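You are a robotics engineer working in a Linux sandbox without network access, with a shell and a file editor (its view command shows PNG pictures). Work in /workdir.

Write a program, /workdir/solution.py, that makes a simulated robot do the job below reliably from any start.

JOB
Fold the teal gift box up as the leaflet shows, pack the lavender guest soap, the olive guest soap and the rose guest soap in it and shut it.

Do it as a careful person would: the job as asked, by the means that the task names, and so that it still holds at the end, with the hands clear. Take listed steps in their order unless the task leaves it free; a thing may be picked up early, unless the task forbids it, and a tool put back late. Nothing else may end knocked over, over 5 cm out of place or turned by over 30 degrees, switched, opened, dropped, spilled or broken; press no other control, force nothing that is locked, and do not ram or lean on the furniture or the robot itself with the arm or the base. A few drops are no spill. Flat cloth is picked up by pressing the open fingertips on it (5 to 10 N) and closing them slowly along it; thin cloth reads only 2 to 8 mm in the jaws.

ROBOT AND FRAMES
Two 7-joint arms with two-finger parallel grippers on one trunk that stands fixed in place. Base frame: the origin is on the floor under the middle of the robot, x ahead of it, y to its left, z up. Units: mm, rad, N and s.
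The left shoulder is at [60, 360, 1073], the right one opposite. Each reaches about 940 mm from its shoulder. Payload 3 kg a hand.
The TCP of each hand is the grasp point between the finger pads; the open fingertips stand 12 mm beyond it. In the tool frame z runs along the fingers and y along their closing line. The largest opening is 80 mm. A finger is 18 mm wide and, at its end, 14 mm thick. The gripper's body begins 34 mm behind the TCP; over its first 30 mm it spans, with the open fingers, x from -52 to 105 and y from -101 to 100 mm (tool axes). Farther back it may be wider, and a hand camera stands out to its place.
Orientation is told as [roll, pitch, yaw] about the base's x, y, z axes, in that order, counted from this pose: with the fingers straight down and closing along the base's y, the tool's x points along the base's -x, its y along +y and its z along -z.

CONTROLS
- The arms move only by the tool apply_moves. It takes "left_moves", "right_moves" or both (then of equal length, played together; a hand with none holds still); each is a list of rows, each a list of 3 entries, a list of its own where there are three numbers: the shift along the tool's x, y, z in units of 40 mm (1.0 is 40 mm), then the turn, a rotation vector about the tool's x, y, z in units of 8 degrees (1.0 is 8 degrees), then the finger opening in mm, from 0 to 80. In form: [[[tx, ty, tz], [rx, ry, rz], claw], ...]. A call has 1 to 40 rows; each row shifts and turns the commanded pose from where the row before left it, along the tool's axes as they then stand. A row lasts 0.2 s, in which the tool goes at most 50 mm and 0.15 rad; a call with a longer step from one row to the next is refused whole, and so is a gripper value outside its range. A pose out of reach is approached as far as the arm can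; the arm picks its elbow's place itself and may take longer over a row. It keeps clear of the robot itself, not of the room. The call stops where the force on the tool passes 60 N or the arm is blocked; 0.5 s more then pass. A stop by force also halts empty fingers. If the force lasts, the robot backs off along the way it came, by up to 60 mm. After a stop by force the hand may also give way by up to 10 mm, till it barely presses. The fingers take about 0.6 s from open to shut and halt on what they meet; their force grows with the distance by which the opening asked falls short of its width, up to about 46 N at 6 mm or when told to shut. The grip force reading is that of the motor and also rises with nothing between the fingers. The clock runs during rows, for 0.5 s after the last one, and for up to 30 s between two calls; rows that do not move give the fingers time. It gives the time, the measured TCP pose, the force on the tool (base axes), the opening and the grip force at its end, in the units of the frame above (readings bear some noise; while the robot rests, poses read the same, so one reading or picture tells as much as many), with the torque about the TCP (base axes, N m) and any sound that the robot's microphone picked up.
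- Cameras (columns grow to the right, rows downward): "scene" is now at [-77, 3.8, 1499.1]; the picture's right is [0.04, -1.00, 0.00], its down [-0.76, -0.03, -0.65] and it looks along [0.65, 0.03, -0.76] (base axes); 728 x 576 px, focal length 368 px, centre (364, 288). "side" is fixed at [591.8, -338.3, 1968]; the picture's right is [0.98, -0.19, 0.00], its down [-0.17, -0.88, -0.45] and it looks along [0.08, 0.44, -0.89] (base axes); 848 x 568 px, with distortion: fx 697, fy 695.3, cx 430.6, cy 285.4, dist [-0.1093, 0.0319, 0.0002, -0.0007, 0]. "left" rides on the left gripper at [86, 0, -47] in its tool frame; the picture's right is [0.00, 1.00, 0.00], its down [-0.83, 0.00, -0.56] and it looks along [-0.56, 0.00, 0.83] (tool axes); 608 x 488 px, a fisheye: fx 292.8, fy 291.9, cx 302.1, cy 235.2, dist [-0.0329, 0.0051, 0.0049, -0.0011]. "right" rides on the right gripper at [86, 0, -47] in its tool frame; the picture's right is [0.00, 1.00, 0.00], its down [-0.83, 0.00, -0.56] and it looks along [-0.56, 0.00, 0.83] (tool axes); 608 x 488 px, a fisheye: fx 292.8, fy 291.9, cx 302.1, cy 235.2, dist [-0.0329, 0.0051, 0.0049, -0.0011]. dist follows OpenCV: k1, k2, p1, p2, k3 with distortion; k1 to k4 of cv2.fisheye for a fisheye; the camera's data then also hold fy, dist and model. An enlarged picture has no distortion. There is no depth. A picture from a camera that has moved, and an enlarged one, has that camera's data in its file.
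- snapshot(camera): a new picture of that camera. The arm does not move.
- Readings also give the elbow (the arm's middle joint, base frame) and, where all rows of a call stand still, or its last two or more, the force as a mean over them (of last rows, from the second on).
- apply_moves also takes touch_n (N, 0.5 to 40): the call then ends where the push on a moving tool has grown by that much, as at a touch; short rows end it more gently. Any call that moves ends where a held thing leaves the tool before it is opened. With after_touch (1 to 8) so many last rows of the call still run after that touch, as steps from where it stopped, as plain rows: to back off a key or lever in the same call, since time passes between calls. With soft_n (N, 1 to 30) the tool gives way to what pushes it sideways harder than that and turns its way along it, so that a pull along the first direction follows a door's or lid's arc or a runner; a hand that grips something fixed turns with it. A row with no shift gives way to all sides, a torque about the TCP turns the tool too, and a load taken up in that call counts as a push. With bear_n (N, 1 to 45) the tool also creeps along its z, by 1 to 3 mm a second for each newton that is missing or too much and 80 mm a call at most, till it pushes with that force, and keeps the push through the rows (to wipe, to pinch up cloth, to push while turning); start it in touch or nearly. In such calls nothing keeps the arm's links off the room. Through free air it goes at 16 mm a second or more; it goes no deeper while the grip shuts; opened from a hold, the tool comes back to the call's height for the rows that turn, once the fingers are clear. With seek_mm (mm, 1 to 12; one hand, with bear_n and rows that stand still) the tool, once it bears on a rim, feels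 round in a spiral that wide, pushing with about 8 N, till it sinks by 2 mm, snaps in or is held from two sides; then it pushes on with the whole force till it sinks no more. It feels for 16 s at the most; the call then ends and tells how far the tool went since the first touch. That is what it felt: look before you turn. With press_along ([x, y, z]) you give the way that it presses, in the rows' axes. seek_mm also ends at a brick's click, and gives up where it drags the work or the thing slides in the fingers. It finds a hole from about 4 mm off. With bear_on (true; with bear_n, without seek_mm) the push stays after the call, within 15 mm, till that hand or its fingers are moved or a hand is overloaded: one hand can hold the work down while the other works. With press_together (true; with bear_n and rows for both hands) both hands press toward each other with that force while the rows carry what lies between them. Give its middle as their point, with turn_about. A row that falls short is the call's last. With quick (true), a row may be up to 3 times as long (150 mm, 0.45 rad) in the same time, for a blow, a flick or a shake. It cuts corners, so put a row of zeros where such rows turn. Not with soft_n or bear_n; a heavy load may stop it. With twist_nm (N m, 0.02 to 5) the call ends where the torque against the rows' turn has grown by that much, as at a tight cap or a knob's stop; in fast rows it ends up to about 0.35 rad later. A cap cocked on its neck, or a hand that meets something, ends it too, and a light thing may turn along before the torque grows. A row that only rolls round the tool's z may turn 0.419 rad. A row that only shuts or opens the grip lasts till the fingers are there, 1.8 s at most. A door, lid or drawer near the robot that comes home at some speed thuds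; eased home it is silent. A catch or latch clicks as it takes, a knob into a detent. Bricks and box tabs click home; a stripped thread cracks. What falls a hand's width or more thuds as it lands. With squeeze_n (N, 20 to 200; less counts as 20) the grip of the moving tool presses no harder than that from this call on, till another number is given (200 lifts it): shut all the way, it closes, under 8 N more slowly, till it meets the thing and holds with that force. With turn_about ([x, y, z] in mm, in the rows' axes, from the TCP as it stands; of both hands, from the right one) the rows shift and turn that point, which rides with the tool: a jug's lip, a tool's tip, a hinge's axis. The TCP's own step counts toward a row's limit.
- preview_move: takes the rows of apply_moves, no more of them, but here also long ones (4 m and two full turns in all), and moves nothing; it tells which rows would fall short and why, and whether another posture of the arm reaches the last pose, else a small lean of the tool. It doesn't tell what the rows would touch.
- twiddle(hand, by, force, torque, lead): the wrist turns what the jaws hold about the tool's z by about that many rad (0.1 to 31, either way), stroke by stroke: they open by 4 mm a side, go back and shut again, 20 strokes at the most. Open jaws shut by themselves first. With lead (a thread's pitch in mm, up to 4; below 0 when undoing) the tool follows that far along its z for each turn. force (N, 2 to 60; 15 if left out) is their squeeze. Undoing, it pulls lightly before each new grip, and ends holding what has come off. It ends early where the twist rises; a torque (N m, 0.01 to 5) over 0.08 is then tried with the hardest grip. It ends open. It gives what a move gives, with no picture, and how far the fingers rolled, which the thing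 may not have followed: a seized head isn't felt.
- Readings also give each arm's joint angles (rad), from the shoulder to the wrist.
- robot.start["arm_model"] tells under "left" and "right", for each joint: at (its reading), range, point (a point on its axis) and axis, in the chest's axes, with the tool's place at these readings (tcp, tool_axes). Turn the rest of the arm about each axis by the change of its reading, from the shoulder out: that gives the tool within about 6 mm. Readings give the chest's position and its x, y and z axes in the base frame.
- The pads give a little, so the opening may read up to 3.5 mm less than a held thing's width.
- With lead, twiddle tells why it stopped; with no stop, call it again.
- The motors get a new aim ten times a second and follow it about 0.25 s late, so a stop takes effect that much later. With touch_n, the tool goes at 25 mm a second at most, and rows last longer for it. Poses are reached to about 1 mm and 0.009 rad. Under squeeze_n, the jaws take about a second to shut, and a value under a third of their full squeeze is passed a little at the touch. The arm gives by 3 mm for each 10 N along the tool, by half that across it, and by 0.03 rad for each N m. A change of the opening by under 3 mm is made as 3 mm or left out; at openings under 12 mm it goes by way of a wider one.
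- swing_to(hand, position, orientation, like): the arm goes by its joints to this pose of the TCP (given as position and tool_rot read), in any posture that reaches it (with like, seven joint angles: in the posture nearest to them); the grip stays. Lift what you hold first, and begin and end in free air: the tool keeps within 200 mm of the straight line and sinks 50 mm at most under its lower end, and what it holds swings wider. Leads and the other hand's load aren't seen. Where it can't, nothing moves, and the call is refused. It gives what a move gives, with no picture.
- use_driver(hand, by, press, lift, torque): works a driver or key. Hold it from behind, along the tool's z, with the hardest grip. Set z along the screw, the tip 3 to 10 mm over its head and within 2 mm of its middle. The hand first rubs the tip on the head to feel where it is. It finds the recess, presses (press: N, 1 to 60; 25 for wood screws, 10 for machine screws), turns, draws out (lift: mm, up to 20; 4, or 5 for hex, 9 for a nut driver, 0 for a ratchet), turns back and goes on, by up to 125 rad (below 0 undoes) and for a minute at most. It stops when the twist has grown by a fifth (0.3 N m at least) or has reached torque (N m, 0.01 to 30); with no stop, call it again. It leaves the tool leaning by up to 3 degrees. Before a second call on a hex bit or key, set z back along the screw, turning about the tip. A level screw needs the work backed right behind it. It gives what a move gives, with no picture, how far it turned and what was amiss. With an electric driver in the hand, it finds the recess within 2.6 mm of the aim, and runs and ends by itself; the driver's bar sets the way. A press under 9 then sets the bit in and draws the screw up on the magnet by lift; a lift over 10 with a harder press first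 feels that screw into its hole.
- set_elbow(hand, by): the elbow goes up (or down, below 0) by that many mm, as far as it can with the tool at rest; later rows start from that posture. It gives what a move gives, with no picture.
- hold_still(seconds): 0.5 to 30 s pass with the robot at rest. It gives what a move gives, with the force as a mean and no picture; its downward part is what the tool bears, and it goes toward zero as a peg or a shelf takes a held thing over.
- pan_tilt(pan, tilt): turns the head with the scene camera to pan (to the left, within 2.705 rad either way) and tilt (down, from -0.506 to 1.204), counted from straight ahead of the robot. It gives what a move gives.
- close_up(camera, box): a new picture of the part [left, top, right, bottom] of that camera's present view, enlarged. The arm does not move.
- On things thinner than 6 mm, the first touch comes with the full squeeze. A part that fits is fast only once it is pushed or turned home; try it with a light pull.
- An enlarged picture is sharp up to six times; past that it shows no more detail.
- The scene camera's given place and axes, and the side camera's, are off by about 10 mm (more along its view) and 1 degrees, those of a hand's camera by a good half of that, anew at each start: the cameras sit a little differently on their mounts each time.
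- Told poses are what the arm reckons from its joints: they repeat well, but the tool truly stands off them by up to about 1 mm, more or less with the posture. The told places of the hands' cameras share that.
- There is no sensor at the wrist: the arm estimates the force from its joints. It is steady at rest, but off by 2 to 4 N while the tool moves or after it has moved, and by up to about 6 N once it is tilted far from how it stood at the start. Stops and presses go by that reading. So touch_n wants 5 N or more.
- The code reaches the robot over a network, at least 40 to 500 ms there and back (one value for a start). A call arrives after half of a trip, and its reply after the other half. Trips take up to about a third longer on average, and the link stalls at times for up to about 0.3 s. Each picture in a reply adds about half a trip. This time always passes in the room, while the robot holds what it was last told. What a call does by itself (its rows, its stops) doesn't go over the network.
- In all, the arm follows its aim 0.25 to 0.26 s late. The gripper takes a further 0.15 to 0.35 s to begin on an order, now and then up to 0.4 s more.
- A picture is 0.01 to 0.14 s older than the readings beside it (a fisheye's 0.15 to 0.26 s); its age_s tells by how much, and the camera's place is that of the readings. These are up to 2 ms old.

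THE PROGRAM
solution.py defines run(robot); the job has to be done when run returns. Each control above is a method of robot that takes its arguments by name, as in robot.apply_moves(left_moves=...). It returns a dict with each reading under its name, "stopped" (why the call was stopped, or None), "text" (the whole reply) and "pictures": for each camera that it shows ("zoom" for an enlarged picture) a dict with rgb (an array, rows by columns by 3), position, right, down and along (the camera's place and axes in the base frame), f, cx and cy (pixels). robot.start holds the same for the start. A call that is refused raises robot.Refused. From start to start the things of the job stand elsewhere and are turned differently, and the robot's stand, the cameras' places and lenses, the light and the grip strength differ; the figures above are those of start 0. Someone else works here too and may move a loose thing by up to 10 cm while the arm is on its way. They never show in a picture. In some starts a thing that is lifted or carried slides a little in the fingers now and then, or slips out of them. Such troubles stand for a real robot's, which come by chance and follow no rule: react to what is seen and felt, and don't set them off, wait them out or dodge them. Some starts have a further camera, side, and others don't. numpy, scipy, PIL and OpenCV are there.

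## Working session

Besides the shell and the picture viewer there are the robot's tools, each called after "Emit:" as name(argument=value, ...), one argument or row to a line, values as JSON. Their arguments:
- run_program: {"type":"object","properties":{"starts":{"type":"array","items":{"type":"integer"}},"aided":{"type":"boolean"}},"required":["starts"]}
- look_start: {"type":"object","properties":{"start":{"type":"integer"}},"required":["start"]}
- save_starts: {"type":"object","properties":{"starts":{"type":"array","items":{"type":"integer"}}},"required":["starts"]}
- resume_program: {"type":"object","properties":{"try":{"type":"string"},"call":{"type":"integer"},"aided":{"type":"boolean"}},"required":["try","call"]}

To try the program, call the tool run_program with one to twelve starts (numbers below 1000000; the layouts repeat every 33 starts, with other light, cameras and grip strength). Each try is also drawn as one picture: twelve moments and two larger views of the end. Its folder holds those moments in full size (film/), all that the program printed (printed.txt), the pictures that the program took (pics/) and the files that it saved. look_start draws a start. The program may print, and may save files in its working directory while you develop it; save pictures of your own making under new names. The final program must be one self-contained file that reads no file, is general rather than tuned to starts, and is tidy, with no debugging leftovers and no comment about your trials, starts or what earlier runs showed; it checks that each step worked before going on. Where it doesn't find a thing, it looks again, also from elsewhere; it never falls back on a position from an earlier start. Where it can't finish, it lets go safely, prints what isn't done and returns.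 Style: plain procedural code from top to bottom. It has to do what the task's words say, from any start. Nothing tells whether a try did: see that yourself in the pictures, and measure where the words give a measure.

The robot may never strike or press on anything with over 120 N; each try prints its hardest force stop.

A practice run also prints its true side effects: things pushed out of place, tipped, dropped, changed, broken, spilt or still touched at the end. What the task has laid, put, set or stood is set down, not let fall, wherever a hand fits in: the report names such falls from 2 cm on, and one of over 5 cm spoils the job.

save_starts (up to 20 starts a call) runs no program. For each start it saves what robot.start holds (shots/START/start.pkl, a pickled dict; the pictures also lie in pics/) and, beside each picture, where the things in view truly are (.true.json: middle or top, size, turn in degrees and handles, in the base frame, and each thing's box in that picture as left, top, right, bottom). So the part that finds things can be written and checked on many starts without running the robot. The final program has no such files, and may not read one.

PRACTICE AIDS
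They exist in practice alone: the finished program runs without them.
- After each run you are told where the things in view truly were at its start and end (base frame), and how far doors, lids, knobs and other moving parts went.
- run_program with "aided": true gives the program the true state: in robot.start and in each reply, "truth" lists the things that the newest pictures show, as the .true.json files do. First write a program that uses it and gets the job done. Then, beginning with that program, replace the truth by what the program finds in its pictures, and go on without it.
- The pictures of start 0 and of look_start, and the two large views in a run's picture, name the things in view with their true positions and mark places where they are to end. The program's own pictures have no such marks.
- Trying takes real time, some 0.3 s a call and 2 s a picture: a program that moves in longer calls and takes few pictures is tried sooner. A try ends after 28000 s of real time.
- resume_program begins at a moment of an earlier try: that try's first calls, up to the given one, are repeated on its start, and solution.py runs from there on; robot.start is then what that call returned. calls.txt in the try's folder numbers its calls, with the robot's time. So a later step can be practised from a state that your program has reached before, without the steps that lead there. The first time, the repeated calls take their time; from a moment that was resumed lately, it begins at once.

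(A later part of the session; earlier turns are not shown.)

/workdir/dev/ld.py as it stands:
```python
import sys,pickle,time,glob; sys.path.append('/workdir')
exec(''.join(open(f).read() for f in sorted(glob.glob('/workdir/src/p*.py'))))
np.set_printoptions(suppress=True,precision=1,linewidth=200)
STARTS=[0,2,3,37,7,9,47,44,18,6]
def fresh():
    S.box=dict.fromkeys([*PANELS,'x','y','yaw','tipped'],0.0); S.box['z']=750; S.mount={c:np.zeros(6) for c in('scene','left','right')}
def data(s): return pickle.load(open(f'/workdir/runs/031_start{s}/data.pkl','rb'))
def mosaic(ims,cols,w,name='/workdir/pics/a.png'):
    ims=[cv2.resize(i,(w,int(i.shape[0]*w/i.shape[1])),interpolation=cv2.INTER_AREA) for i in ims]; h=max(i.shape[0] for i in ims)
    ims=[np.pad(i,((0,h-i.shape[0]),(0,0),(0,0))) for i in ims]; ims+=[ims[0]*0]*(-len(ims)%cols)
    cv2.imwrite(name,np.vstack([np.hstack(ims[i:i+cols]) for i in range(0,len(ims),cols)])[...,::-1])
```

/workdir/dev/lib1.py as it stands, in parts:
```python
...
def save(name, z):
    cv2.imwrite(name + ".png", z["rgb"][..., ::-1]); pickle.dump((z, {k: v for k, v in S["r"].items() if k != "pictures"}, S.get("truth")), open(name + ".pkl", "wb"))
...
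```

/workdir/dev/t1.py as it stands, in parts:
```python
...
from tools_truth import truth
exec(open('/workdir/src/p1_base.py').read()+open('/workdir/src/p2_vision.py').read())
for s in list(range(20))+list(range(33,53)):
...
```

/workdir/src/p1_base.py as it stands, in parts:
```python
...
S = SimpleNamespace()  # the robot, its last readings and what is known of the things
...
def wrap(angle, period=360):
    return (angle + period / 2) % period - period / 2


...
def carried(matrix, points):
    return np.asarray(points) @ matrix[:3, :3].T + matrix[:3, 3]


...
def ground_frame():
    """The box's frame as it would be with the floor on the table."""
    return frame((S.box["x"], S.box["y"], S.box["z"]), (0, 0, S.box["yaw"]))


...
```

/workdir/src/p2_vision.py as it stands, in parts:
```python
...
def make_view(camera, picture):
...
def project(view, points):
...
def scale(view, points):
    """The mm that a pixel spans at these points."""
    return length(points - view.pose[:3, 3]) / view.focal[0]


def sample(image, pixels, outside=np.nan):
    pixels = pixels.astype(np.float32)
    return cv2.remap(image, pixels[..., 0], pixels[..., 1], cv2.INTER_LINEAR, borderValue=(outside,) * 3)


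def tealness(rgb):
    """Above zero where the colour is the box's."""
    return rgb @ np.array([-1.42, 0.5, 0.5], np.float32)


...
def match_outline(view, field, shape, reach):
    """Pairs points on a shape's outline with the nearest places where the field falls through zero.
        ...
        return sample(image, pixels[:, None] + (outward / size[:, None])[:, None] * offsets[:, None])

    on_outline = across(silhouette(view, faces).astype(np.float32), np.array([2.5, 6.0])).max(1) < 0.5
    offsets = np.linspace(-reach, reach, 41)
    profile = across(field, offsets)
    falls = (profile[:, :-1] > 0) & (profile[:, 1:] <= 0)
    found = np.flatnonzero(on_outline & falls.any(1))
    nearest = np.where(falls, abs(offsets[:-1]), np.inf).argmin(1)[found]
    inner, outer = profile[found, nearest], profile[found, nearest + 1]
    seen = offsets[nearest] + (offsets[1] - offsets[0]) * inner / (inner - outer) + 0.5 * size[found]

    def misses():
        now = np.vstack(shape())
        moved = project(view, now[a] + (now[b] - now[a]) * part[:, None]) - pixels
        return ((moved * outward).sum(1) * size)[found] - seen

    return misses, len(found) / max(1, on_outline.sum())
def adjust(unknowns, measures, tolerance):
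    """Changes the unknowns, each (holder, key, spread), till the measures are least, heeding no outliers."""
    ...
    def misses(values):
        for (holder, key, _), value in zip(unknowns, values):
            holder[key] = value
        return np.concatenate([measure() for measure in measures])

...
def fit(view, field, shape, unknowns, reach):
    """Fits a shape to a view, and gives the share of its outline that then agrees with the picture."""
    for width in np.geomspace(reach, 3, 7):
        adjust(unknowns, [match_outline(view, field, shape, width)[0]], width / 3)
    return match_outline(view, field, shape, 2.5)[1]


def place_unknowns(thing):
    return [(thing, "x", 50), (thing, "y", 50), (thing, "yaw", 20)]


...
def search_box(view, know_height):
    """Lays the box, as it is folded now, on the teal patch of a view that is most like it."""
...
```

View /workdir/pics/a.png

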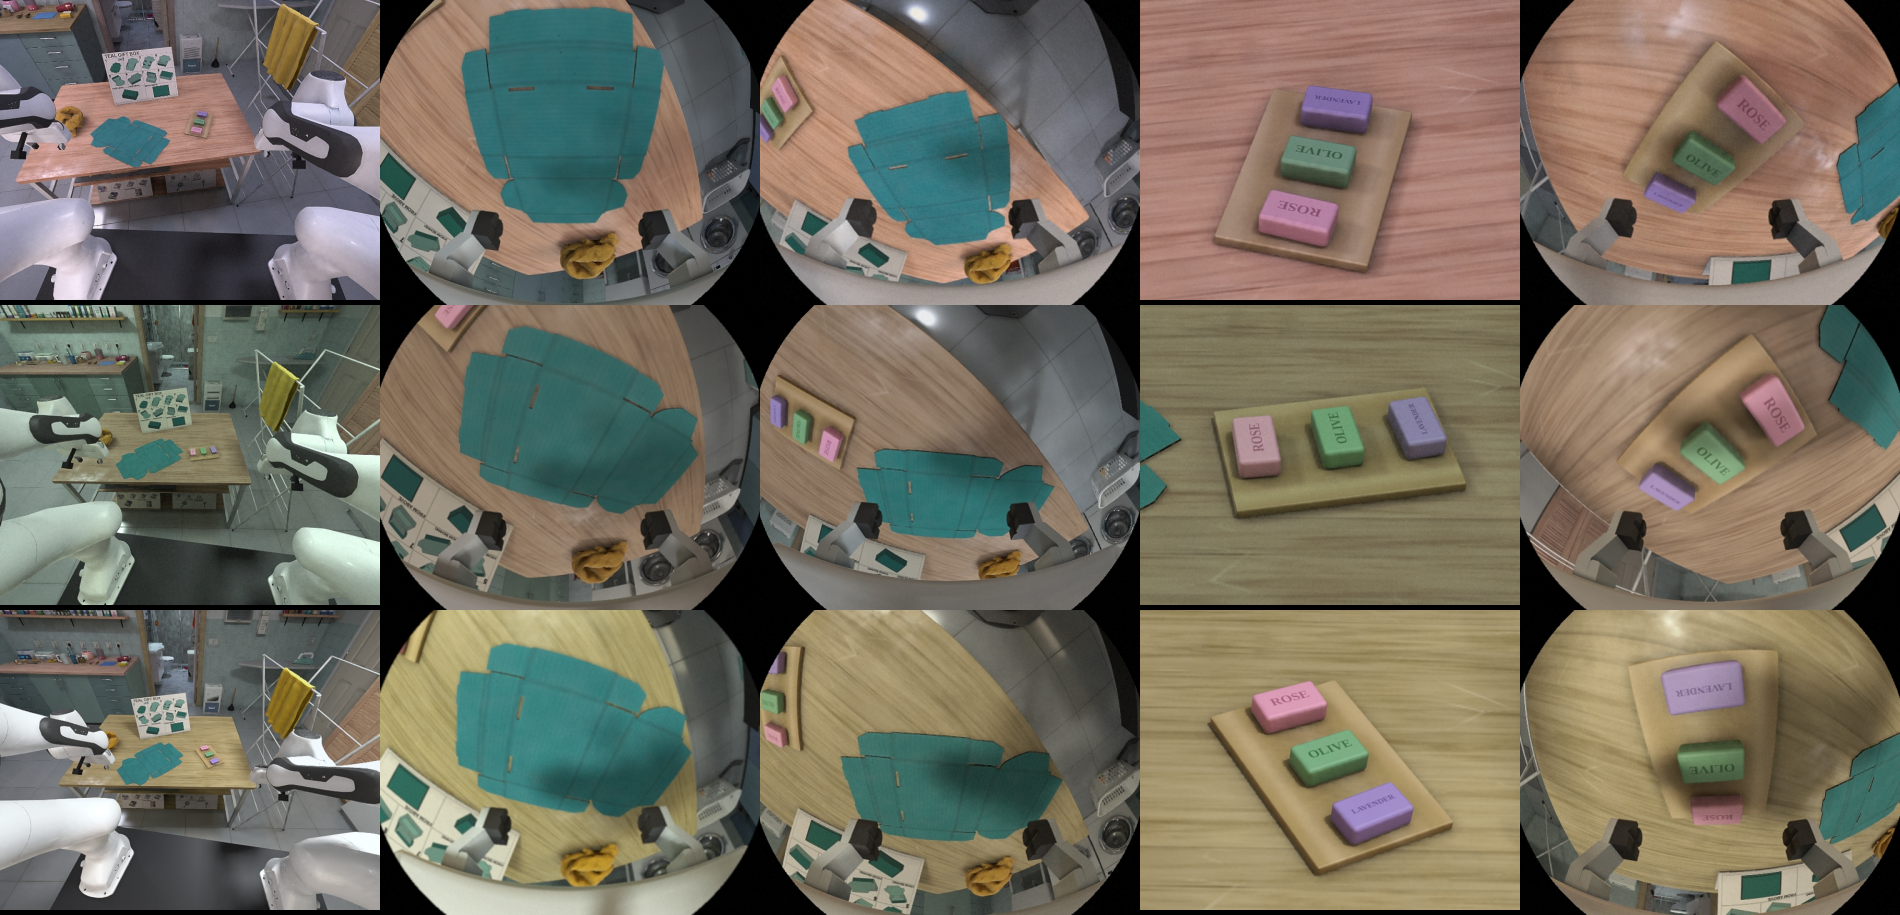

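```bash
cd /workdir/src; python3 - <<'E'
s=open('p2_vision.py').read()
old=s[s.index("    inner, outer = profile[found"):s.index("    def misses():")]
new='''    # The edge itself lies at the middle of the field's fall.
    nearby = np.linspace(-4, 4, 17) * size[found, None] + offsets[nearest, None]
    profile = sample(field, pixels[found, None] + (outward / size[:, None])[found, None] * nearby[..., None], 0)
    fall = np.maximum(-np.diff(profile), 1e-3) ** 2
    seen = (fall * (nearby[:, 1:] + nearby[:, :-1]) / 2).sum(1) / fall.sum(1)

'''
s=s.replace(old,new); open('p2_vision.py','w').write(s)
E
cd ../dev; cat > t3.py <<'E'
exec(open('ld.py').read())
def calib(s,verbose=True):
    D=data(s); fresh(); S.scene=make_view('scene',D['scene']); search_box(S.scene,False)
    v=make_view('scene',D['zoom']); fit(v,tealness(v.rgb),box_faces,place_unknowns(S.box)+[(S.box,'z',50)],15)
    S.box['z']=D['touch']-3.6
    V=[make_view('left',D[f'left{k}']) for k in range(3)]
    fit(V[1],tealness(V[1].rgb),box_faces,place_unknowns(S.box),45)
    mount=lambda c:[(S.mount[c],k,10 if k<3 else 1) for k in range(6)]
    for w in np.geomspace(25,3,7): adjust(place_unknowns(S.box)+mount('left'),[match_outline(u,tealness(u.rgb),box_faces,w)[0] for u in V],w/3)
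    M=[match_outline(u,tealness(u.rgb),box_faces,3) for u in V]
    r=make_view('right',D['right0']); q=[fit(r,tealness(r.rgb),box_faces,mount('right'),30)]
    fit(v,tealness(v.rgb),box_faces,mount('scene')[3:],45); q+=[fit(v,tealness(v.rgb),box_faces,mount('scene'),10)]
    T=D['truth']['teal gift box']
    if verbose: print(s,np.array([S.box['x']-T['centre'][0],S.box['y']-T['centre'][1],S.box['z']+1.5-T['centre'][2],wrap(S.box['yaw']-T['yaw'])]),[f'{np.median(abs(m[0]())):.2f}/{np.median(m[0]()):.2f}' for m in M],np.round(q,2)*100,*S.mount.values())
    return D,V
if __name__=='__main__':
  acc=[]
  for s in STARTS:
    D,V=calib(s)
    x=np.arange(0,155,0.25); y=np.arange(275,-175,-0.25); xx,yy=np.meshgrid(x,y)
    for u in V:
        for sg in (1,-1):
            P=carried(ground_frame(),np.stack([sg*xx,yy,xx*0+3],-1)); t=sample(tealness(u.rgb),project(u,P),-50)
            hi,lo=np.median(t[t>0]),np.median(t[t<0]); w=scale(u,P)**-4
            acc.append((np.clip((t-lo)/(hi-lo),0,1)*w,w))
  A=sum(a for a,w in acc)/sum(w for a,w in acc); np.save('/workdir/pics/avg.npy',A)
  def cross(prof,c): k=np.flatnonzero((prof[:-1]>0.5)&(prof[1:]<=0.5))[-1]; return round(c[k]+(c[k+1]-c[k])*(prof[k]-0.5)/(prof[k]-prof[k+1]),1)
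  print('x at y',[(v,float(cross(A[np.argmin(abs(y-v))],x))) for v in (-158,-140,-123,-114,-102,-90,-65,-50,0,50,65,88,98,110,122,128,135,145,155,168,195,205,212,228,258)])
  print('ymax at x',[(v,float(cross(A[::-1,np.argmin(abs(x-v))],y[::-1]))) for v in (10,60,100,125)], 'ear',[float(cross(A[::-1,np.argmin(abs(x-v))][:1190],y[::-1])) for v in (120,128)])
  print('ymin at x',[(v,float(cross(A[:,np.argmin(abs(x-v))],y))) for v in (10,30,35,37,40,55,67,70,72,80,110,125)])
E
python3 t3.py
```

```text
0 [-4.8  0.9 -0.2 -4.9] ['0.18/-0.02', '0.26/0.08', '0.27/-0.09'] [ 98. 100.] [-59.8   0.8 -19.8  -0.4   3.5   3.7] [13.  -2.6  5.2  0.3 -3.   3.9] [27.6  4.   0.2  0.6 -2.7  3.9]
2 [-1.7 -2.1 -0.5 -2.7] ['0.23/0.10', '0.26/-0.07', '0.21/-0.06'] [ 82. 100.] [-37.6  -2.8   2.6   0.4   1.6   1.8] [ 4.5  0.8 -3.9 -0.3 -1.6  2.6] [10.8  1.8  3.  -0.3 -1.7  2.6]
3 [-2.   3.6 -0.1 -6.4] ['0.44/0.28', '0.20/0.03', '0.33/-0.32'] [ 99. 100.] [-58.6   6.2 -11.7  -0.4   4.7   6. ] [19.3 -1.  -1.1  0.2 -2.9  5.3] [13.8  5.2  3.6  0.4 -2.7  4.9]
37 [-6.1 -1.4 -0.1  6.9] ['0.29/0.18', '0.25/0.12', '0.26/-0.25'] [ 67. 100.] [ 88.4 -11.7   1.5   0.7  -5.   -4.3] [-25.6   5.9  -3.3  -0.3   3.6  -5.5] [-31.4   4.6   6.8   0.7   4.2  -6.1]
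7 [-1.6 -1.  -0.2 -3.1] ['0.19/0.02', '0.26/0.02', '0.20/0.01'] [ 81. 100.] [-53.   10.1 -32.9  -0.8   2.5   2.7] [ 7.1 -2.   3.6 -0.7 -2.   2.6] [21.2  2.8 -6.1 -0.3 -1.8  2.9]
9 [-0.  -0.2 -0.2 -0.7] ['0.21/0.08', '0.28/-0.12', '0.23/0.01'] [ 86. 100.] [ -6.7 -11.9 -19.1  -1.3  -0.4   0.2] [-2.4 -3.   1.1  0.6  0.1  0.3] [ 1.5  3.7 -4.3  0.1 -1.   0.2]
47 [-0.6  0.7  0.4 -2.7] ['0.22/-0.00', '0.26/-0.12', '0.29/0.08'] [ 91. 100.] [-33.9  -3.6 -14.7   0.8   1.3   2.3] [ 9.3 -2.2 12.8 -0.1 -1.9  2.6] [16.9 -1.  -1.5  0.4 -1.9  3. ]
44 [-0.4  0.5  0.   0.5] ['0.28/0.15', '0.28/-0.03', '0.18/-0.07'] [ 89. 100.] [-0.7 -3.2 -2.9 -0.4  0.2 -1.1] [-4.8  2.4 -6.   0.3  0.2 -0.3] [-3.4  1.7  9.3  0.7  0.  -0.5]
18 [ 0.7  0.8 -0.6  1.3] ['0.24/0.07', '0.25/-0.02', '0.29/-0.08'] [ 94. 100.] [ 15.6 -11.   20.3   0.3  -1.3   0.1] [-5.3 -6.9 -8.5  0.3  0.6 -1.5] [ 1.7  6.3  0.2  0.7  0.5 -1. ]
6 [-1.3  1.  -1.1  0.8] ['0.55/-0.54', '0.26/0.09', '0.43/0.30'] [ 54. 100.] [12.8 -4.4 -6.  -0.5 -0.3 -0.9] [-0.1  0.4 13.3 -0.  -0.5 -0.2] [-3.7 -1.3 -1.4 -0.5  0.1 -0.7]
x at y [(-158, 91.2), (-140, 92.4), (-123, 93.4), (-114, 134.7), (-102, 140.6), (-90, 142.6), (-65, 142.5), (-50, 144.4), (0, 144.4), (50, 144.3), (65, 142.4), (88, 142.5), (98, 140.4), (110, 134.5), (122, 106.2), (128, 112.3), (135, 117.9), (145, 124.2), (155, 129.3), (168, 131.9), (195, 131.8), (205, 120.9), (212, 103.3), (228, 85.6), (258, 76.7)]
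ymax at x [(10, 262.6), (60, 262.5), (100, 213.3), (125, 203.4)] ear [114.0, 114.0]
ymin at x [(10, -162.2), (30, -162.2), (35, -162.7), (37, -164.0), (40, -165.1), (55, -165.1), (67, -164.9), (70, -163.4), (72, -162.3), (80, -162.1), (110, -117.8), (125, -117.8)]
```

```bash
cd /workdir && ls && ls src dev && cat src/p1_base.py
```

```text
dev
pics
runs
shots
solution.py
src
start0
tools_truth.py
dev:
c1.py
e1.py
e10.py
e11.py
e12.py
e13.py
e14.py
e15.py
e16.py
e17.py
e18.py
e2.py
e3.py
e4.py
e5.py
e6.py
e7.py
e8.py
e9.py
fold0.py
fold1.py
ld.py
lib0.py
lib1.py
mont.py
r1.py
r2.py
r3.py
t1.py
t2.py
t3.py
two.py

src:
d1.py
p1_base.py
p2_vision.py
"""Folds the teal gift box as its leaflet shows, packs the three guest soaps in it and shuts it.

Lengths are in mm and angles in degrees. The box's frame has its origin under the middle of the
box's floor, with x along the long side, y toward the lid and z up.
"""
from types import SimpleNamespace

import cv2
import numpy as np
from scipy.spatial.transform import Rotation

HANDS = ("left", "right")
SHOULDER = {"left": np.array([60.0, 360.0]), "right": np.array([60.0, -360.0])}
PARK = {"left": (350.0, 510.0), "right": (345.0, -290.0)}
UP = np.array([0.0, 0.0, 1.0])
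TIP = (0.0, 0.0, 12.0)  # between the fingertips, in the tool's frame
FINGER_HALF_WIDTH = 8.7
FINGER_THICKNESS = 13.0

S = SimpleNamespace()  # the robot, its last readings and what is known of the things


class Stuck(Exception):
    """A step cannot go on."""


# ---------------------------------------------------------------- geometry

def cos(angle):
    return np.cos(np.radians(angle))


def sin(angle):
    return np.sin(np.radians(angle))


def toward(heading):
    return np.stack([cos(heading), sin(heading), np.zeros_like(heading)], -1)


def heading_of(vector):
    return np.degrees(np.arctan2(vector[..., 1], vector[..., 0]))


def wrap(angle, period=360):
    return (angle + period / 2) % period - period / 2


def length(vector):
    return np.linalg.norm(vector, axis=-1)


def frame(place=(0, 0, 0), turn=(0, 0, 0)):
    matrix = np.eye(4)
    matrix[:3, :3] = Rotation.from_rotvec(np.radians(turn)).as_matrix()
    matrix[:3, 3] = place
    return matrix


def turned_about(point, turn):
    return frame(point, turn) @ frame(-np.asarray(point))


def turn_of(matrix):
    return np.degrees(Rotation.from_matrix(matrix[:3, :3]).as_rotvec())


def carried(matrix, points):
    return np.asarray(points) @ matrix[:3, :3].T + matrix[:3, 3]


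# ---------------------------------------------------------------- the box

CARD = 3.0
BACK_CREASE = np.array([0.0, 61.7, 1.5])
LID_CREASE = np.array([0.0, 61.7, 49.5])  # with the back wall up
FRONT = -58.0  # y of the middle of the finished front wall
RIM = 51.0
BALANCE = np.array([0.0, 46.0, 0.0])  # the flat blank's centre of mass
SIDES = {"left": -1, "right": 1}


def make_panels():
    """Each panel's parent, a point of its crease, the way it points and its outline, all as laid flat."""
    def whole(half):
        return half + [(-x, y) for x, y in reversed(half)]

    panels = {
        "floor": (None, (0, 0), (0, 1), whole([(96.5, -61.6), (96.5, 61.7)])),
        "front wall": ("floor", (0, -61.6), (0, -1), whole([(96.5, -109.6), (96.5, -61.6)])),
        "wall top": ("front wall", (0, -109.6), (0, -1), whole([(93, -116.4), (93, -109.6)])),
        "inner wall": ("wall top", (0, -116.4), (0, -1),
                       whole([(36, -162.3), (38, -165), (69, -165), (71, -162.3), (90.5, -162.3), (93, -116.4)])),
        "back wall": ("floor", (0, 61.7), (0, 1), whole([(96.5, 61.7), (96.5, 109.7)])),
        "lid": ("back wall", (0, 109.7), (0, 1), whole([(92, 109.7), (92, 222.7)])),
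        "flap": ("lid", (0, 222.7), (0, 1), whole([(87, 222.7), (75, 262.7)])),
    }
    for side, s in SIDES.items():
        for part, parent, crease, out, outline in (
                ("side", "floor", (96.5, 0), (1, 0), [(96.5, -58.2), (144.7, -58.2), (144.7, 58.2), (96.5, 58.2)]),
                ("front ear", f"{side} side", (120, -58.2), (0, -1),
                 [(99.5, -58.2), (99.5, -117.5), (133, -117.5), (143, -97.5), (143, -58.2)]),
                ("back ear", f"{side} side", (120, 58.2), (0, 1),
                 [(143, 58.2), (143, 93.5), (133, 113.5), (99.5, 113.5), (99.5, 58.2)]),
                ("wing", "lid", (92, 180), (1, 0),
                 [(92, 115), (102, 119), (112, 128), (122, 142), (132, 162), (132, 201), (92, 216)])):
            panels[f"{side} {part}"] = (parent, (s * crease[0], crease[1]), (s * out[0], out[1]),
                                        [(s * x, y) for x, y in outline[::s]])
    return panels


PANELS = make_panels()


def ground_frame():
    """The box's frame as it would be with the floor on the table."""
    return frame((S.box["x"], S.box["y"], S.box["z"]), (0, 0, S.box["yaw"]))


def tray_frame():
    """The frame of the box's floor, which may be tipped up about the back wall's crease."""
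    return ground_frame() @ turned_about(BACK_CREASE, (-S.box["tipped"], 0, 0))


def box_faces():
    """Both faces of each panel in the base frame, anticlockwise as seen from outside."""
    placed = {None: tray_frame()}
    faces = []
    for name, (parent, crease, out, outline) in PANELS.items():
        bend = S.box[name] + (S.box["tipped"] if name == "back wall" else 0)
        placed[name] = placed[parent] @ turned_about((*crease, CARD / 2), (bend * out[1], -bend * out[0], 0))
        under = np.pad(np.array(outline, float), ((0, 0), (0, 1)))
        faces += [carried(placed[name], under + CARD * UP), carried(placed[name], under[::-1])]
    return faces


# ---------------------------------------------------------------- moving

def tool(hand):
    matrix = frame(S.read[hand + "_position"])
    matrix[:3, :3] = Rotation.from_euler("xyz", S.read[hand + "_tool_rot"]).as_matrix() * [-1, 1, -1]
    return matrix


def where(hand, corner=TIP):
    """Where a corner of the hand is, in the box's frame."""
    return carried(np.linalg.inv(ground_frame()) @ tool(hand), corner)


def attitude(heading, lean=(0, 0)):
    """Tool axes with the fingers down, the camera toward the heading and the wrist leant toward x and y."""
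    z = -np.array([*np.tan(np.radians(lean)), 1.0])
    z /= length(z)
    y = np.cross(z, toward(heading))
    y /= length(y)
    return np.column_stack([np.cross(y, z), y, z])


def spot(point, axes, opening, corner=TIP, within=None):
    """A waypoint that puts a corner of the hand on a point of the box's frame, or of the frame given."""
    matrix = frame(np.asarray(point) - axes @ corner)
    matrix[:3, :3] = axes
    return (ground_frame() if within is None else within) @ matrix, opening


def shifted(hand, shift=(0, 0, 0), opening=None):
    """A waypoint at a shift, along the box's axes, from where the hand is aimed."""
    return frame(ground_frame()[:3, :3] @ shift) @ S.aim[hand], S.opening[hand] if opening is None else opening


def play(paths, **options):
    """Runs one row for each waypoint of each hand's path, and tells whether the hands got to the end."""
    moves = {}
    for hand, path in paths.items():
        rows = moves[hand + "_moves"] = []
        for pose, opening in path:
            step = np.linalg.inv(S.aim[hand]) @ pose
            rows.append([(step[:3, 3] / 40).tolist(), (turn_of(step) / 8).tolist(), float(opening)])
            S.aim[hand], S.opening[hand] = pose, opening
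    S.read = S.robot.apply_moves(**moves, **options)
    S.clicks += str(S.read.get("heard", "")).count("click")
    arrived = not S.read["stopped"]
    for hand in paths:
        force = length(S.read[hand + "_ft_force"])
        miss = np.linalg.inv(tool(hand)) @ S.aim[hand]
        arrived = arrived and length(miss[:3, 3]) < 5 + 0.35 * force and length(turn_of(miss)) < 5
        # Under a load the tool stands off its aim, and the next rows count from the aim.
        if not arrived or force < 5 or "bear_n" in options:
            S.aim[hand] = tool(hand)
    return arrived


def move(hand, *waypoints, step=35, **options):
    """Goes straight from waypoint to waypoint, and tells whether the hand got to the end."""
    path, last = [], S.aim[hand]
    for pose, opening in waypoints:
        leg = np.linalg.inv(last) @ pose
        shift, turn = leg[:3, 3], turn_of(leg)
        rows = int(max(length(shift) / step, length(turn) / 8)) + 1
        path += [(last @ frame(shift * k / rows, turn * k / rows), opening) for k in range(1, rows + 1)]
        last = pose
    return all(play({hand: path[k:k + 40]}, **options) for k in range(0, len(path), 40))


def go(hand, *waypoints, **options):
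    if not move(hand, *waypoints, **options):
        raise Stuck(f"the {hand} hand did not get where it was sent ({S.read['stopped'] or 'it fell short'})")


def grip(hand, opening, **options):
    """Opens or shuts the fingers and gives the opening that they came to."""
    move(hand, shifted(hand, opening=opening), **options)
    return S.read[hand + "_gripper_width"]


def touch_down(hand, depth, step=1.5):
    if move(hand, shifted(hand, -depth * UP), step=step, touch_n=6) or not S.read["stopped"]:
        raise Stuck(f"the {hand} hand felt nothing under it")


def bear(hand, force, along=-UP, **options):
    """Presses along a direction of the box's frame."""
    along = tool(hand)[:3, :3].T @ ground_frame()[:3, :3] @ along
    play({hand: [shifted(hand)] * 6}, bear_n=force, press_along=along.tolist(), **options)


def wait(seconds):
    S.read = S.robot.hold_still(seconds=seconds)


def rise(hand, height):
    """Lifts the fingertips to a height over the table, first easing off what they press on."""
    if length(S.read[hand + "_ft_force"]) > 8:
        move(hand, shifted(hand, 20 * UP), step=8)
        S.aim[hand] = tool(hand)
    if where(hand)[2] < height - 5:
        move(hand, shifted(hand, (height - where(hand)[2]) * UP), step=20)


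def travel(hand, waypoint, height=130):
    """Goes up, across and down to a waypoint, with the wrist turning the way that its joint allows."""
    rise(hand, height)
    start, (end, opening) = S.aim[hand], waypoint
    over = frame(max(0, S.box["z"] + height - carried(end, TIP)[2]) * UP) @ end
    middle = 180 + 55 * SIDES[hand]
    turn = wrap(heading_of(end[:3, 0]) - middle) - wrap(heading_of(start[:3, 0]) - middle)
    halfway = frame((over[:3, 3] - start[:3, 3]) / 2) @ turned_about(start[:3, 3], turn / 2 * UP) @ start
    go(hand, *[(pose, opening) for pose in ([halfway] if abs(turn) > 120 else []) + [over, end]])


def park(*hands):
    """Takes the hands out of the scene camera's view of the work."""
    for hand in hands:
        if length(tool(hand)[:2, 3] - PARK[hand]) > 10:
            travel(hand, spot((*PARK[hand], S.box["z"] + 200), attitude(180), S.opening[hand], within=np.eye(4)), 170)
```

```bash
cd /workdir && cat src/p2_vision.py && cat src/d1.py && cat dev/ld.py && cat dev/t3.py
```

```text
# ---------------------------------------------------------------- seeing

def make_view(camera, picture):
    pose = frame(picture["position"])
    pose[:3, :3] = np.column_stack([picture["right"], picture["down"], picture["along"]])
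    rgb = cv2.GaussianBlur(picture["rgb"].astype(np.float32), (0, 0), 0.8)
    return SimpleNamespace(camera=camera, pose=pose, rgb=rgb, fisheye=picture.get("dist"),
                           focal=np.array([picture["f"], picture.get("fy", picture["f"])]),
                           centre=np.array([picture["cx"], picture["cy"]]) - 0.5)


def snapshot(camera):
    return make_view(camera, S.robot.snapshot(camera=camera)["pictures"][camera])


def close_up(points, margin):
    """An enlarged view from the scene camera round these points."""
    pixels = project(S.scene, points)
    margin = margin / scale(S.scene, points).mean()
    size = S.scene.rgb.shape[1::-1]
    box = np.clip([pixels.min(0) - margin, pixels.max(0) + margin], 0, size).astype(int)
    return make_view("scene", S.robot.close_up(camera="scene", box=box.ravel().tolist())["pictures"]["zoom"])


def camera_pose(view):
    mount = S.mount[view.camera]
    return view.pose @ frame(mount[:3], mount[3:])


def project(view, points):
    local = carried(np.linalg.inv(camera_pose(view)), points)
    across, depth = local[..., :2], local[..., 2:]
    if view.fisheye is None:
        return view.centre + view.focal * across / np.maximum(depth, 1)
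    radius = length(across)[..., None] + 1e-9
    angle = np.arctan2(radius, depth)
    return view.centre + view.focal * across / radius * angle * np.polyval([*view.fisheye[::-1], 1], angle ** 2)


def scale(view, points):
    """The mm that a pixel spans at these points."""
    return length(points - view.pose[:3, 3]) / view.focal[0]


def sample(image, pixels, outside=np.nan):
    pixels = pixels.astype(np.float32)
    return cv2.remap(image, pixels[..., 0], pixels[..., 1], cv2.INTER_LINEAR, borderValue=(outside,) * 3)


def tealness(rgb):
    """Above zero where the colour is the box's."""
    return rgb @ np.array([-1.42, 0.5, 0.5], np.float32)


def silhouette(view, faces):
    mask = np.zeros(view.rgb.shape[:2], np.uint8)
    for face in faces:
        cv2.fillPoly(mask, [np.round(project(view, face) * 8).astype(np.int32)], 1, shift=3)
    return mask


def match_outline(view, field, shape, reach):
    """Pairs points on a shape's outline with the nearest places where the field falls through zero.

    Gives a function that tells how far each pair is apart, and the share of the outline that was found.
    """
    faces = shape()
    corners = np.vstack(faces)
    blends, first = [], 0
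    for face in faces:
        if np.cross(face, np.roll(face, -1, 0)).sum(0) @ (view.pose[:3, 3] - face[0]) > 0:
            for k in range(len(face)):
                a, b = first + k, first + (k + 1) % len(face)
                count = int(length(corners[a] - corners[b]) / 4)
                blends += [(a, b, (j + 0.5) / count) for j in range(count)]
        first += len(face)
    a, b, part = (np.array(column) for column in zip(*blends))
    points = corners[a] + (corners[b] - corners[a]) * part[:, None]
    pixels, size = project(view, points), scale(view, points)
    along = project(view, points + (corners[b] - corners[a]) / 100) - pixels
    outward = along[:, ::-1] * [-1, 1] / length(along)[:, None]

    def across(image, offsets):
        return sample(image, pixels[:, None] + (outward / size[:, None])[:, None] * offsets[:, None])

    on_outline = across(silhouette(view, faces).astype(np.float32), np.array([2.5, 6.0])).max(1) < 0.5
    offsets = np.linspace(-reach, reach, 41)
    profile = across(field, offsets)
    falls = (profile[:, :-1] > 0) & (profile[:, 1:] <= 0)
    found = np.flatnonzero(on_outline & falls.any(1))
    nearest = np.where(falls, abs(offsets[:-1]), np.inf).argmin(1)[found]
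    # The edge itself lies at the middle of the field's fall.
    nearby = np.linspace(-4, 4, 17) * size[found, None] + offsets[nearest, None]
    profile = sample(field, pixels[found, None] + (outward / size[:, None])[found, None] * nearby[..., None], 0)
    fall = np.maximum(-np.diff(profile), 1e-3) ** 2
    seen = (fall * (nearby[:, 1:] + nearby[:, :-1]) / 2).sum(1) / fall.sum(1)

    def misses():
        now = np.vstack(shape())
        moved = project(view, now[a] + (now[b] - now[a]) * part[:, None]) - pixels
        return ((moved * outward).sum(1) * size)[found] - seen

    return misses, len(found) / max(1, on_outline.sum())


def adjust(unknowns, measures, tolerance):
    """Changes the unknowns, each (holder, key, spread), till the measures are least, heeding no outliers."""
    guess = np.array([holder[key] for holder, key, _ in unknowns], float)
    stiffness = np.array([spread ** -2.0 for _, _, spread in unknowns])

    def misses(values):
        for (holder, key, _), value in zip(unknowns, values):
            holder[key] = value
        return np.concatenate([measure() for measure in measures])

    values = guess
    miss = misses(values)
    slopes = np.array([(misses(values + nudge) - miss) / 0.05 for nudge in 0.05 * np.eye(len(guess))])
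    for _ in range(4):
        weighted = slopes / (1 + (miss / tolerance) ** 2)
        values = values - np.linalg.solve(weighted @ slopes.T + np.diag(stiffness),
                                          weighted @ miss + stiffness * (values - guess))
        miss = misses(values)


def fit(view, field, shape, unknowns, reach):
    """Fits a shape to a view, and gives the share of its outline that then agrees with the picture."""
    for width in np.geomspace(reach, 3, 7):
        adjust(unknowns, [match_outline(view, field, shape, width)[0]], width / 3)
    return match_outline(view, field, shape, 2.5)[1]


def place_unknowns(thing):
    return [(thing, "x", 50), (thing, "y", 50), (thing, "yaw", 20)]


def overlap(view, teal):
    mask = silhouette(view, box_faces()) > 0
    return (mask & teal).sum() / max(1, (mask | teal).sum())


def search_box(view, know_height):
    """Lays the box, as it is folded now, on the teal patch of a view that is most like it."""
    teal = cv2.morphologyEx((tealness(view.rgb) > 0).astype(np.uint8), cv2.MORPH_CLOSE, np.ones((3, 3)))
    _, labels, stats, centres = cv2.connectedComponentsWithStats(teal)
    eye = camera_pose(view)

    def ray(pixel):
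        direction = eye[:3, :3] @ [*((pixel - view.centre) / view.focal), 1]
        return direction / max(-direction[2], 0.05)

    before = dict(S.box)
    best = (0, before)
    for label in 1 + np.argsort(-stats[1:, cv2.CC_STAT_AREA])[:3]:
        for yaw in range(-180, 180, 8):
            drop = eye[2, 3] - before["z"]
            x, y, z = eye[:3, 3] + drop * ray(centres[label])
            S.box.update(x=x, y=y, z=z, yaw=yaw)
            for _ in range(3):
                drawn = cv2.moments(silhouette(view, box_faces()), True)
                if drawn["m00"] == 0:
                    break
                shift = -drop * ray(np.array([drawn["m10"], drawn["m01"]]) / drawn["m00"])
                if not know_height:
                    drop = np.clip(drop * np.sqrt(drawn["m00"] / stats[label, cv2.CC_STAT_AREA]), 450, 1100)
                for key, change in zip("xyz", shift + drop * ray(centres[label])):
                    S.box[key] += change
            best = max(best, (overlap(view, labels == label), dict(S.box)), key=lambda trial: trial[0])
    S.box.update(best[1] if best[0] > 0.7 else before)
    return best[0] > 0.7


import pickle
def run(robot):
    S.robot, S.read, S.clicks = robot, robot.start, 0
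    S.box=dict.fromkeys([*PANELS,'x','y','yaw','tipped'],0.0); S.box['z']=min(tool(h)[2,3] for h in HANDS)-240; S.mount={c:np.zeros(6) for c in('scene','left','right')}
    S.aim={h:tool(h) for h in HANDS}; S.opening={h:80 for h in HANDS}
    D={}; T={}
    def keep(name,r,c):
        D[name]=r['pictures'][c]
        for t in r.get('truth') or []: T[t['name']]=t
        return make_view('scene' if c=='zoom' else c,D[name])
    def zoom(name,P,m):
        px=project(S.scene,P); m=m/scale(S.scene,P).mean(); b=np.clip([px.min(0)-m,px.max(0)+m],0,(728,576)).astype(int)
        return keep(name,robot.close_up(camera='scene',box=b.ravel().tolist()),'zoom')
    for h in HANDS:
        out=tool(h)[:2,3]-SHOULDER[h]; go(h,shifted(h,(*(out*(290/length(out)-1)),0)))
    park(*HANDS)
    print([S.read[h+'_joint angles'] for h in HANDS])
    S.scene=keep('scene',robot.snapshot(camera='scene'),'scene')
    search_box(S.scene,False)
    v=zoom('zoom',np.vstack(box_faces()),30)
    print(fit(v,tealness(v.rgb),box_faces,place_unknowns(S.box)+[(S.box,'z',50)],15), S.box['z'])
    c=carried(ground_frame(),BALANCE); I=np.eye(4)
    travel('left',spot(c+50*UP,attitude(180),0,within=I)); touch_down('left',100,4); z1=carried(tool('left'),TIP)[2]; f1=S.read['left_ft_force']
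    rise('left',where('left')[2]+8); touch_down('left',30,1); D['touch']=carried(tool('left'),TIP)[2]; print(z1,f1,D['touch'],S.read['left_ft_force'])
    S.box['z']=c[2]=D['touch']-3
    for k,hd in enumerate((245,160,75)):
        travel('left',spot(c+85*toward(hd)+185*UP,attitude(hd),80,within=I)); keep(f'left{k}',robot.snapshot(camera='left'),'left')
    park('left')
    d=c[:2]-SHOULDER['right']; hd=heading_of(d)+180; p=SHOULDER['right']+d*min(1-85/length(d),720/length(d))
    travel('right',spot((*p,c[2]+185),attitude(hd),80,within=I)); keep('right0',robot.snapshot(camera='right'),'right'); park('right')
    if 'olive guest soap' not in T: zoom('z0',c[None]+[60,-330,0],160)
    o=np.array(T['olive guest soap']['centre']); zoom('soaps',o[None],130)
    h=min(HANDS,key=lambda h:length(o[:2]-SHOULDER[h])); d=o[:2]-SHOULDER[h]; hd=heading_of(d)+180; p=SHOULDER[h]+d*min(1-20/length(d),750/length(d))
    travel(h,spot((*p,c[2]+110),attitude(hd),80,within=I)); keep('soap_'+h,robot.snapshot(camera=h),h)
    D['truth']=T; pickle.dump(D,open('data.pkl','wb'))
import sys,pickle,time,glob; sys.path.append('/workdir')
exec(''.join(open(f).read() for f in sorted(glob.glob('/workdir/src/p*.py'))))
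np.set_printoptions(suppress=True,precision=1,linewidth=200)
STARTS=[0,2,3,37,7,9,47,44,18,6]
def fresh():
    S.box=dict.fromkeys([*PANELS,'x','y','yaw','tipped'],0.0); S.box['z']=750; S.mount={c:np.zeros(6) for c in('scene','left','right')}
def data(s): return pickle.load(open(f'/workdir/runs/031_start{s}/data.pkl','rb'))
def mosaic(ims,cols,w,name='/workdir/pics/a.png'):
    ims=[cv2.resize(i,(w,int(i.shape[0]*w/i.shape[1])),interpolation=cv2.INTER_AREA) for i in ims]; h=max(i.shape[0] for i in ims)
    ims=[np.pad(i,((0,h-i.shape[0]),(0,0),(0,0))) for i in ims]; ims+=[ims[0]*0]*(-len(ims)%cols)
    cv2.imwrite(name,np.vstack([np.hstack(ims[i:i+cols]) for i in range(0,len(ims),cols)])[...,::-1])
exec(open('ld.py').read())
def calib(s,verbose=True):
    D=data(s); fresh(); S.scene=make_view('scene',D['scene']); search_box(S.scene,False)
    v=make_view('scene',D['zoom']); fit(v,tealness(v.rgb),box_faces,place_unknowns(S.box)+[(S.box,'z',50)],15)
    S.box['z']=D['touch']-3.6
    V=[make_view('left',D[f'left{k}']) for k in range(3)]
    fit(V[1],tealness(V[1].rgb),box_faces,place_unknowns(S.box),45)
    mount=lambda c:[(S.mount[c],k,10 if k<3 else 1) for k in range(6)]
    for w in np.geomspace(25,3,7): adjust(place_unknowns(S.box)+mount('left'),[match_outline(u,tealness(u.rgb),box_faces,w)[0] for u in V],w/3)
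    M=[match_outline(u,tealness(u.rgb),box_faces,3) for u in V]
    r=make_view('right',D['right0']); q=[fit(r,tealness(r.rgb),box_faces,mount('right'),30)]
    fit(v,tealness(v.rgb),box_faces,mount('scene')[3:],45); q+=[fit(v,tealness(v.rgb),box_faces,mount('scene'),10)]
    T=D['truth']['teal gift box']
    if verbose: print(s,np.array([S.box['x']-T['centre'][0],S.box['y']-T['centre'][1],S.box['z']+1.5-T['centre'][2],wrap(S.box['yaw']-T['yaw'])]),[f'{np.median(abs(m[0]())):.2f}/{np.median(m[0]()):.2f}' for m in M],np.round(q,2)*100,*S.mount.values())
    return D,V
if __name__=='__main__':
  acc=[]
  for s in STARTS:
    D,V=calib(s)
    x=np.arange(0,155,0.25); y=np.arange(275,-175,-0.25); xx,yy=np.meshgrid(x,y)
    for u in V:
        for sg in (1,-1):
            P=carried(ground_frame(),np.stack([sg*xx,yy,xx*0+3],-1)); t=sample(tealness(u.rgb),project(u,P),-50)
            hi,lo=np.median(t[t>0]),np.median(t[t<0]); w=scale(u,P)**-4
            acc.append((np.clip((t-lo)/(hi-lo),0,1)*w,w))
  A=sum(a for a,w in acc)/sum(w for a,w in acc); np.save('/workdir/pics/avg.npy',A)
  def cross(prof,c): k=np.flatnonzero((prof[:-1]>0.5)&(prof[1:]<=0.5))[-1]; return round(c[k]+(c[k+1]-c[k])*(prof[k]-0.5)/(prof[k]-prof[k+1]),1)
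  print('x at y',[(v,float(cross(A[np.argmin(abs(y-v))],x))) for v in (-158,-140,-123,-114,-102,-90,-65,-50,0,50,65,88,98,110,122,128,135,145,155,168,195,205,212,228,258)])
  print('ymax at x',[(v,float(cross(A[::-1,np.argmin(abs(x-v))],y[::-1]))) for v in (10,60,100,125)], 'ear',[float(cross(A[::-1,np.argmin(abs(x-v))][:1190],y[::-1])) for v in (120,128)])
  print('ymin at x',[(v,float(cross(A[:,np.argmin(abs(x-v))],y))) for v in (10,30,35,37,40,55,67,70,72,80,110,125)])
```

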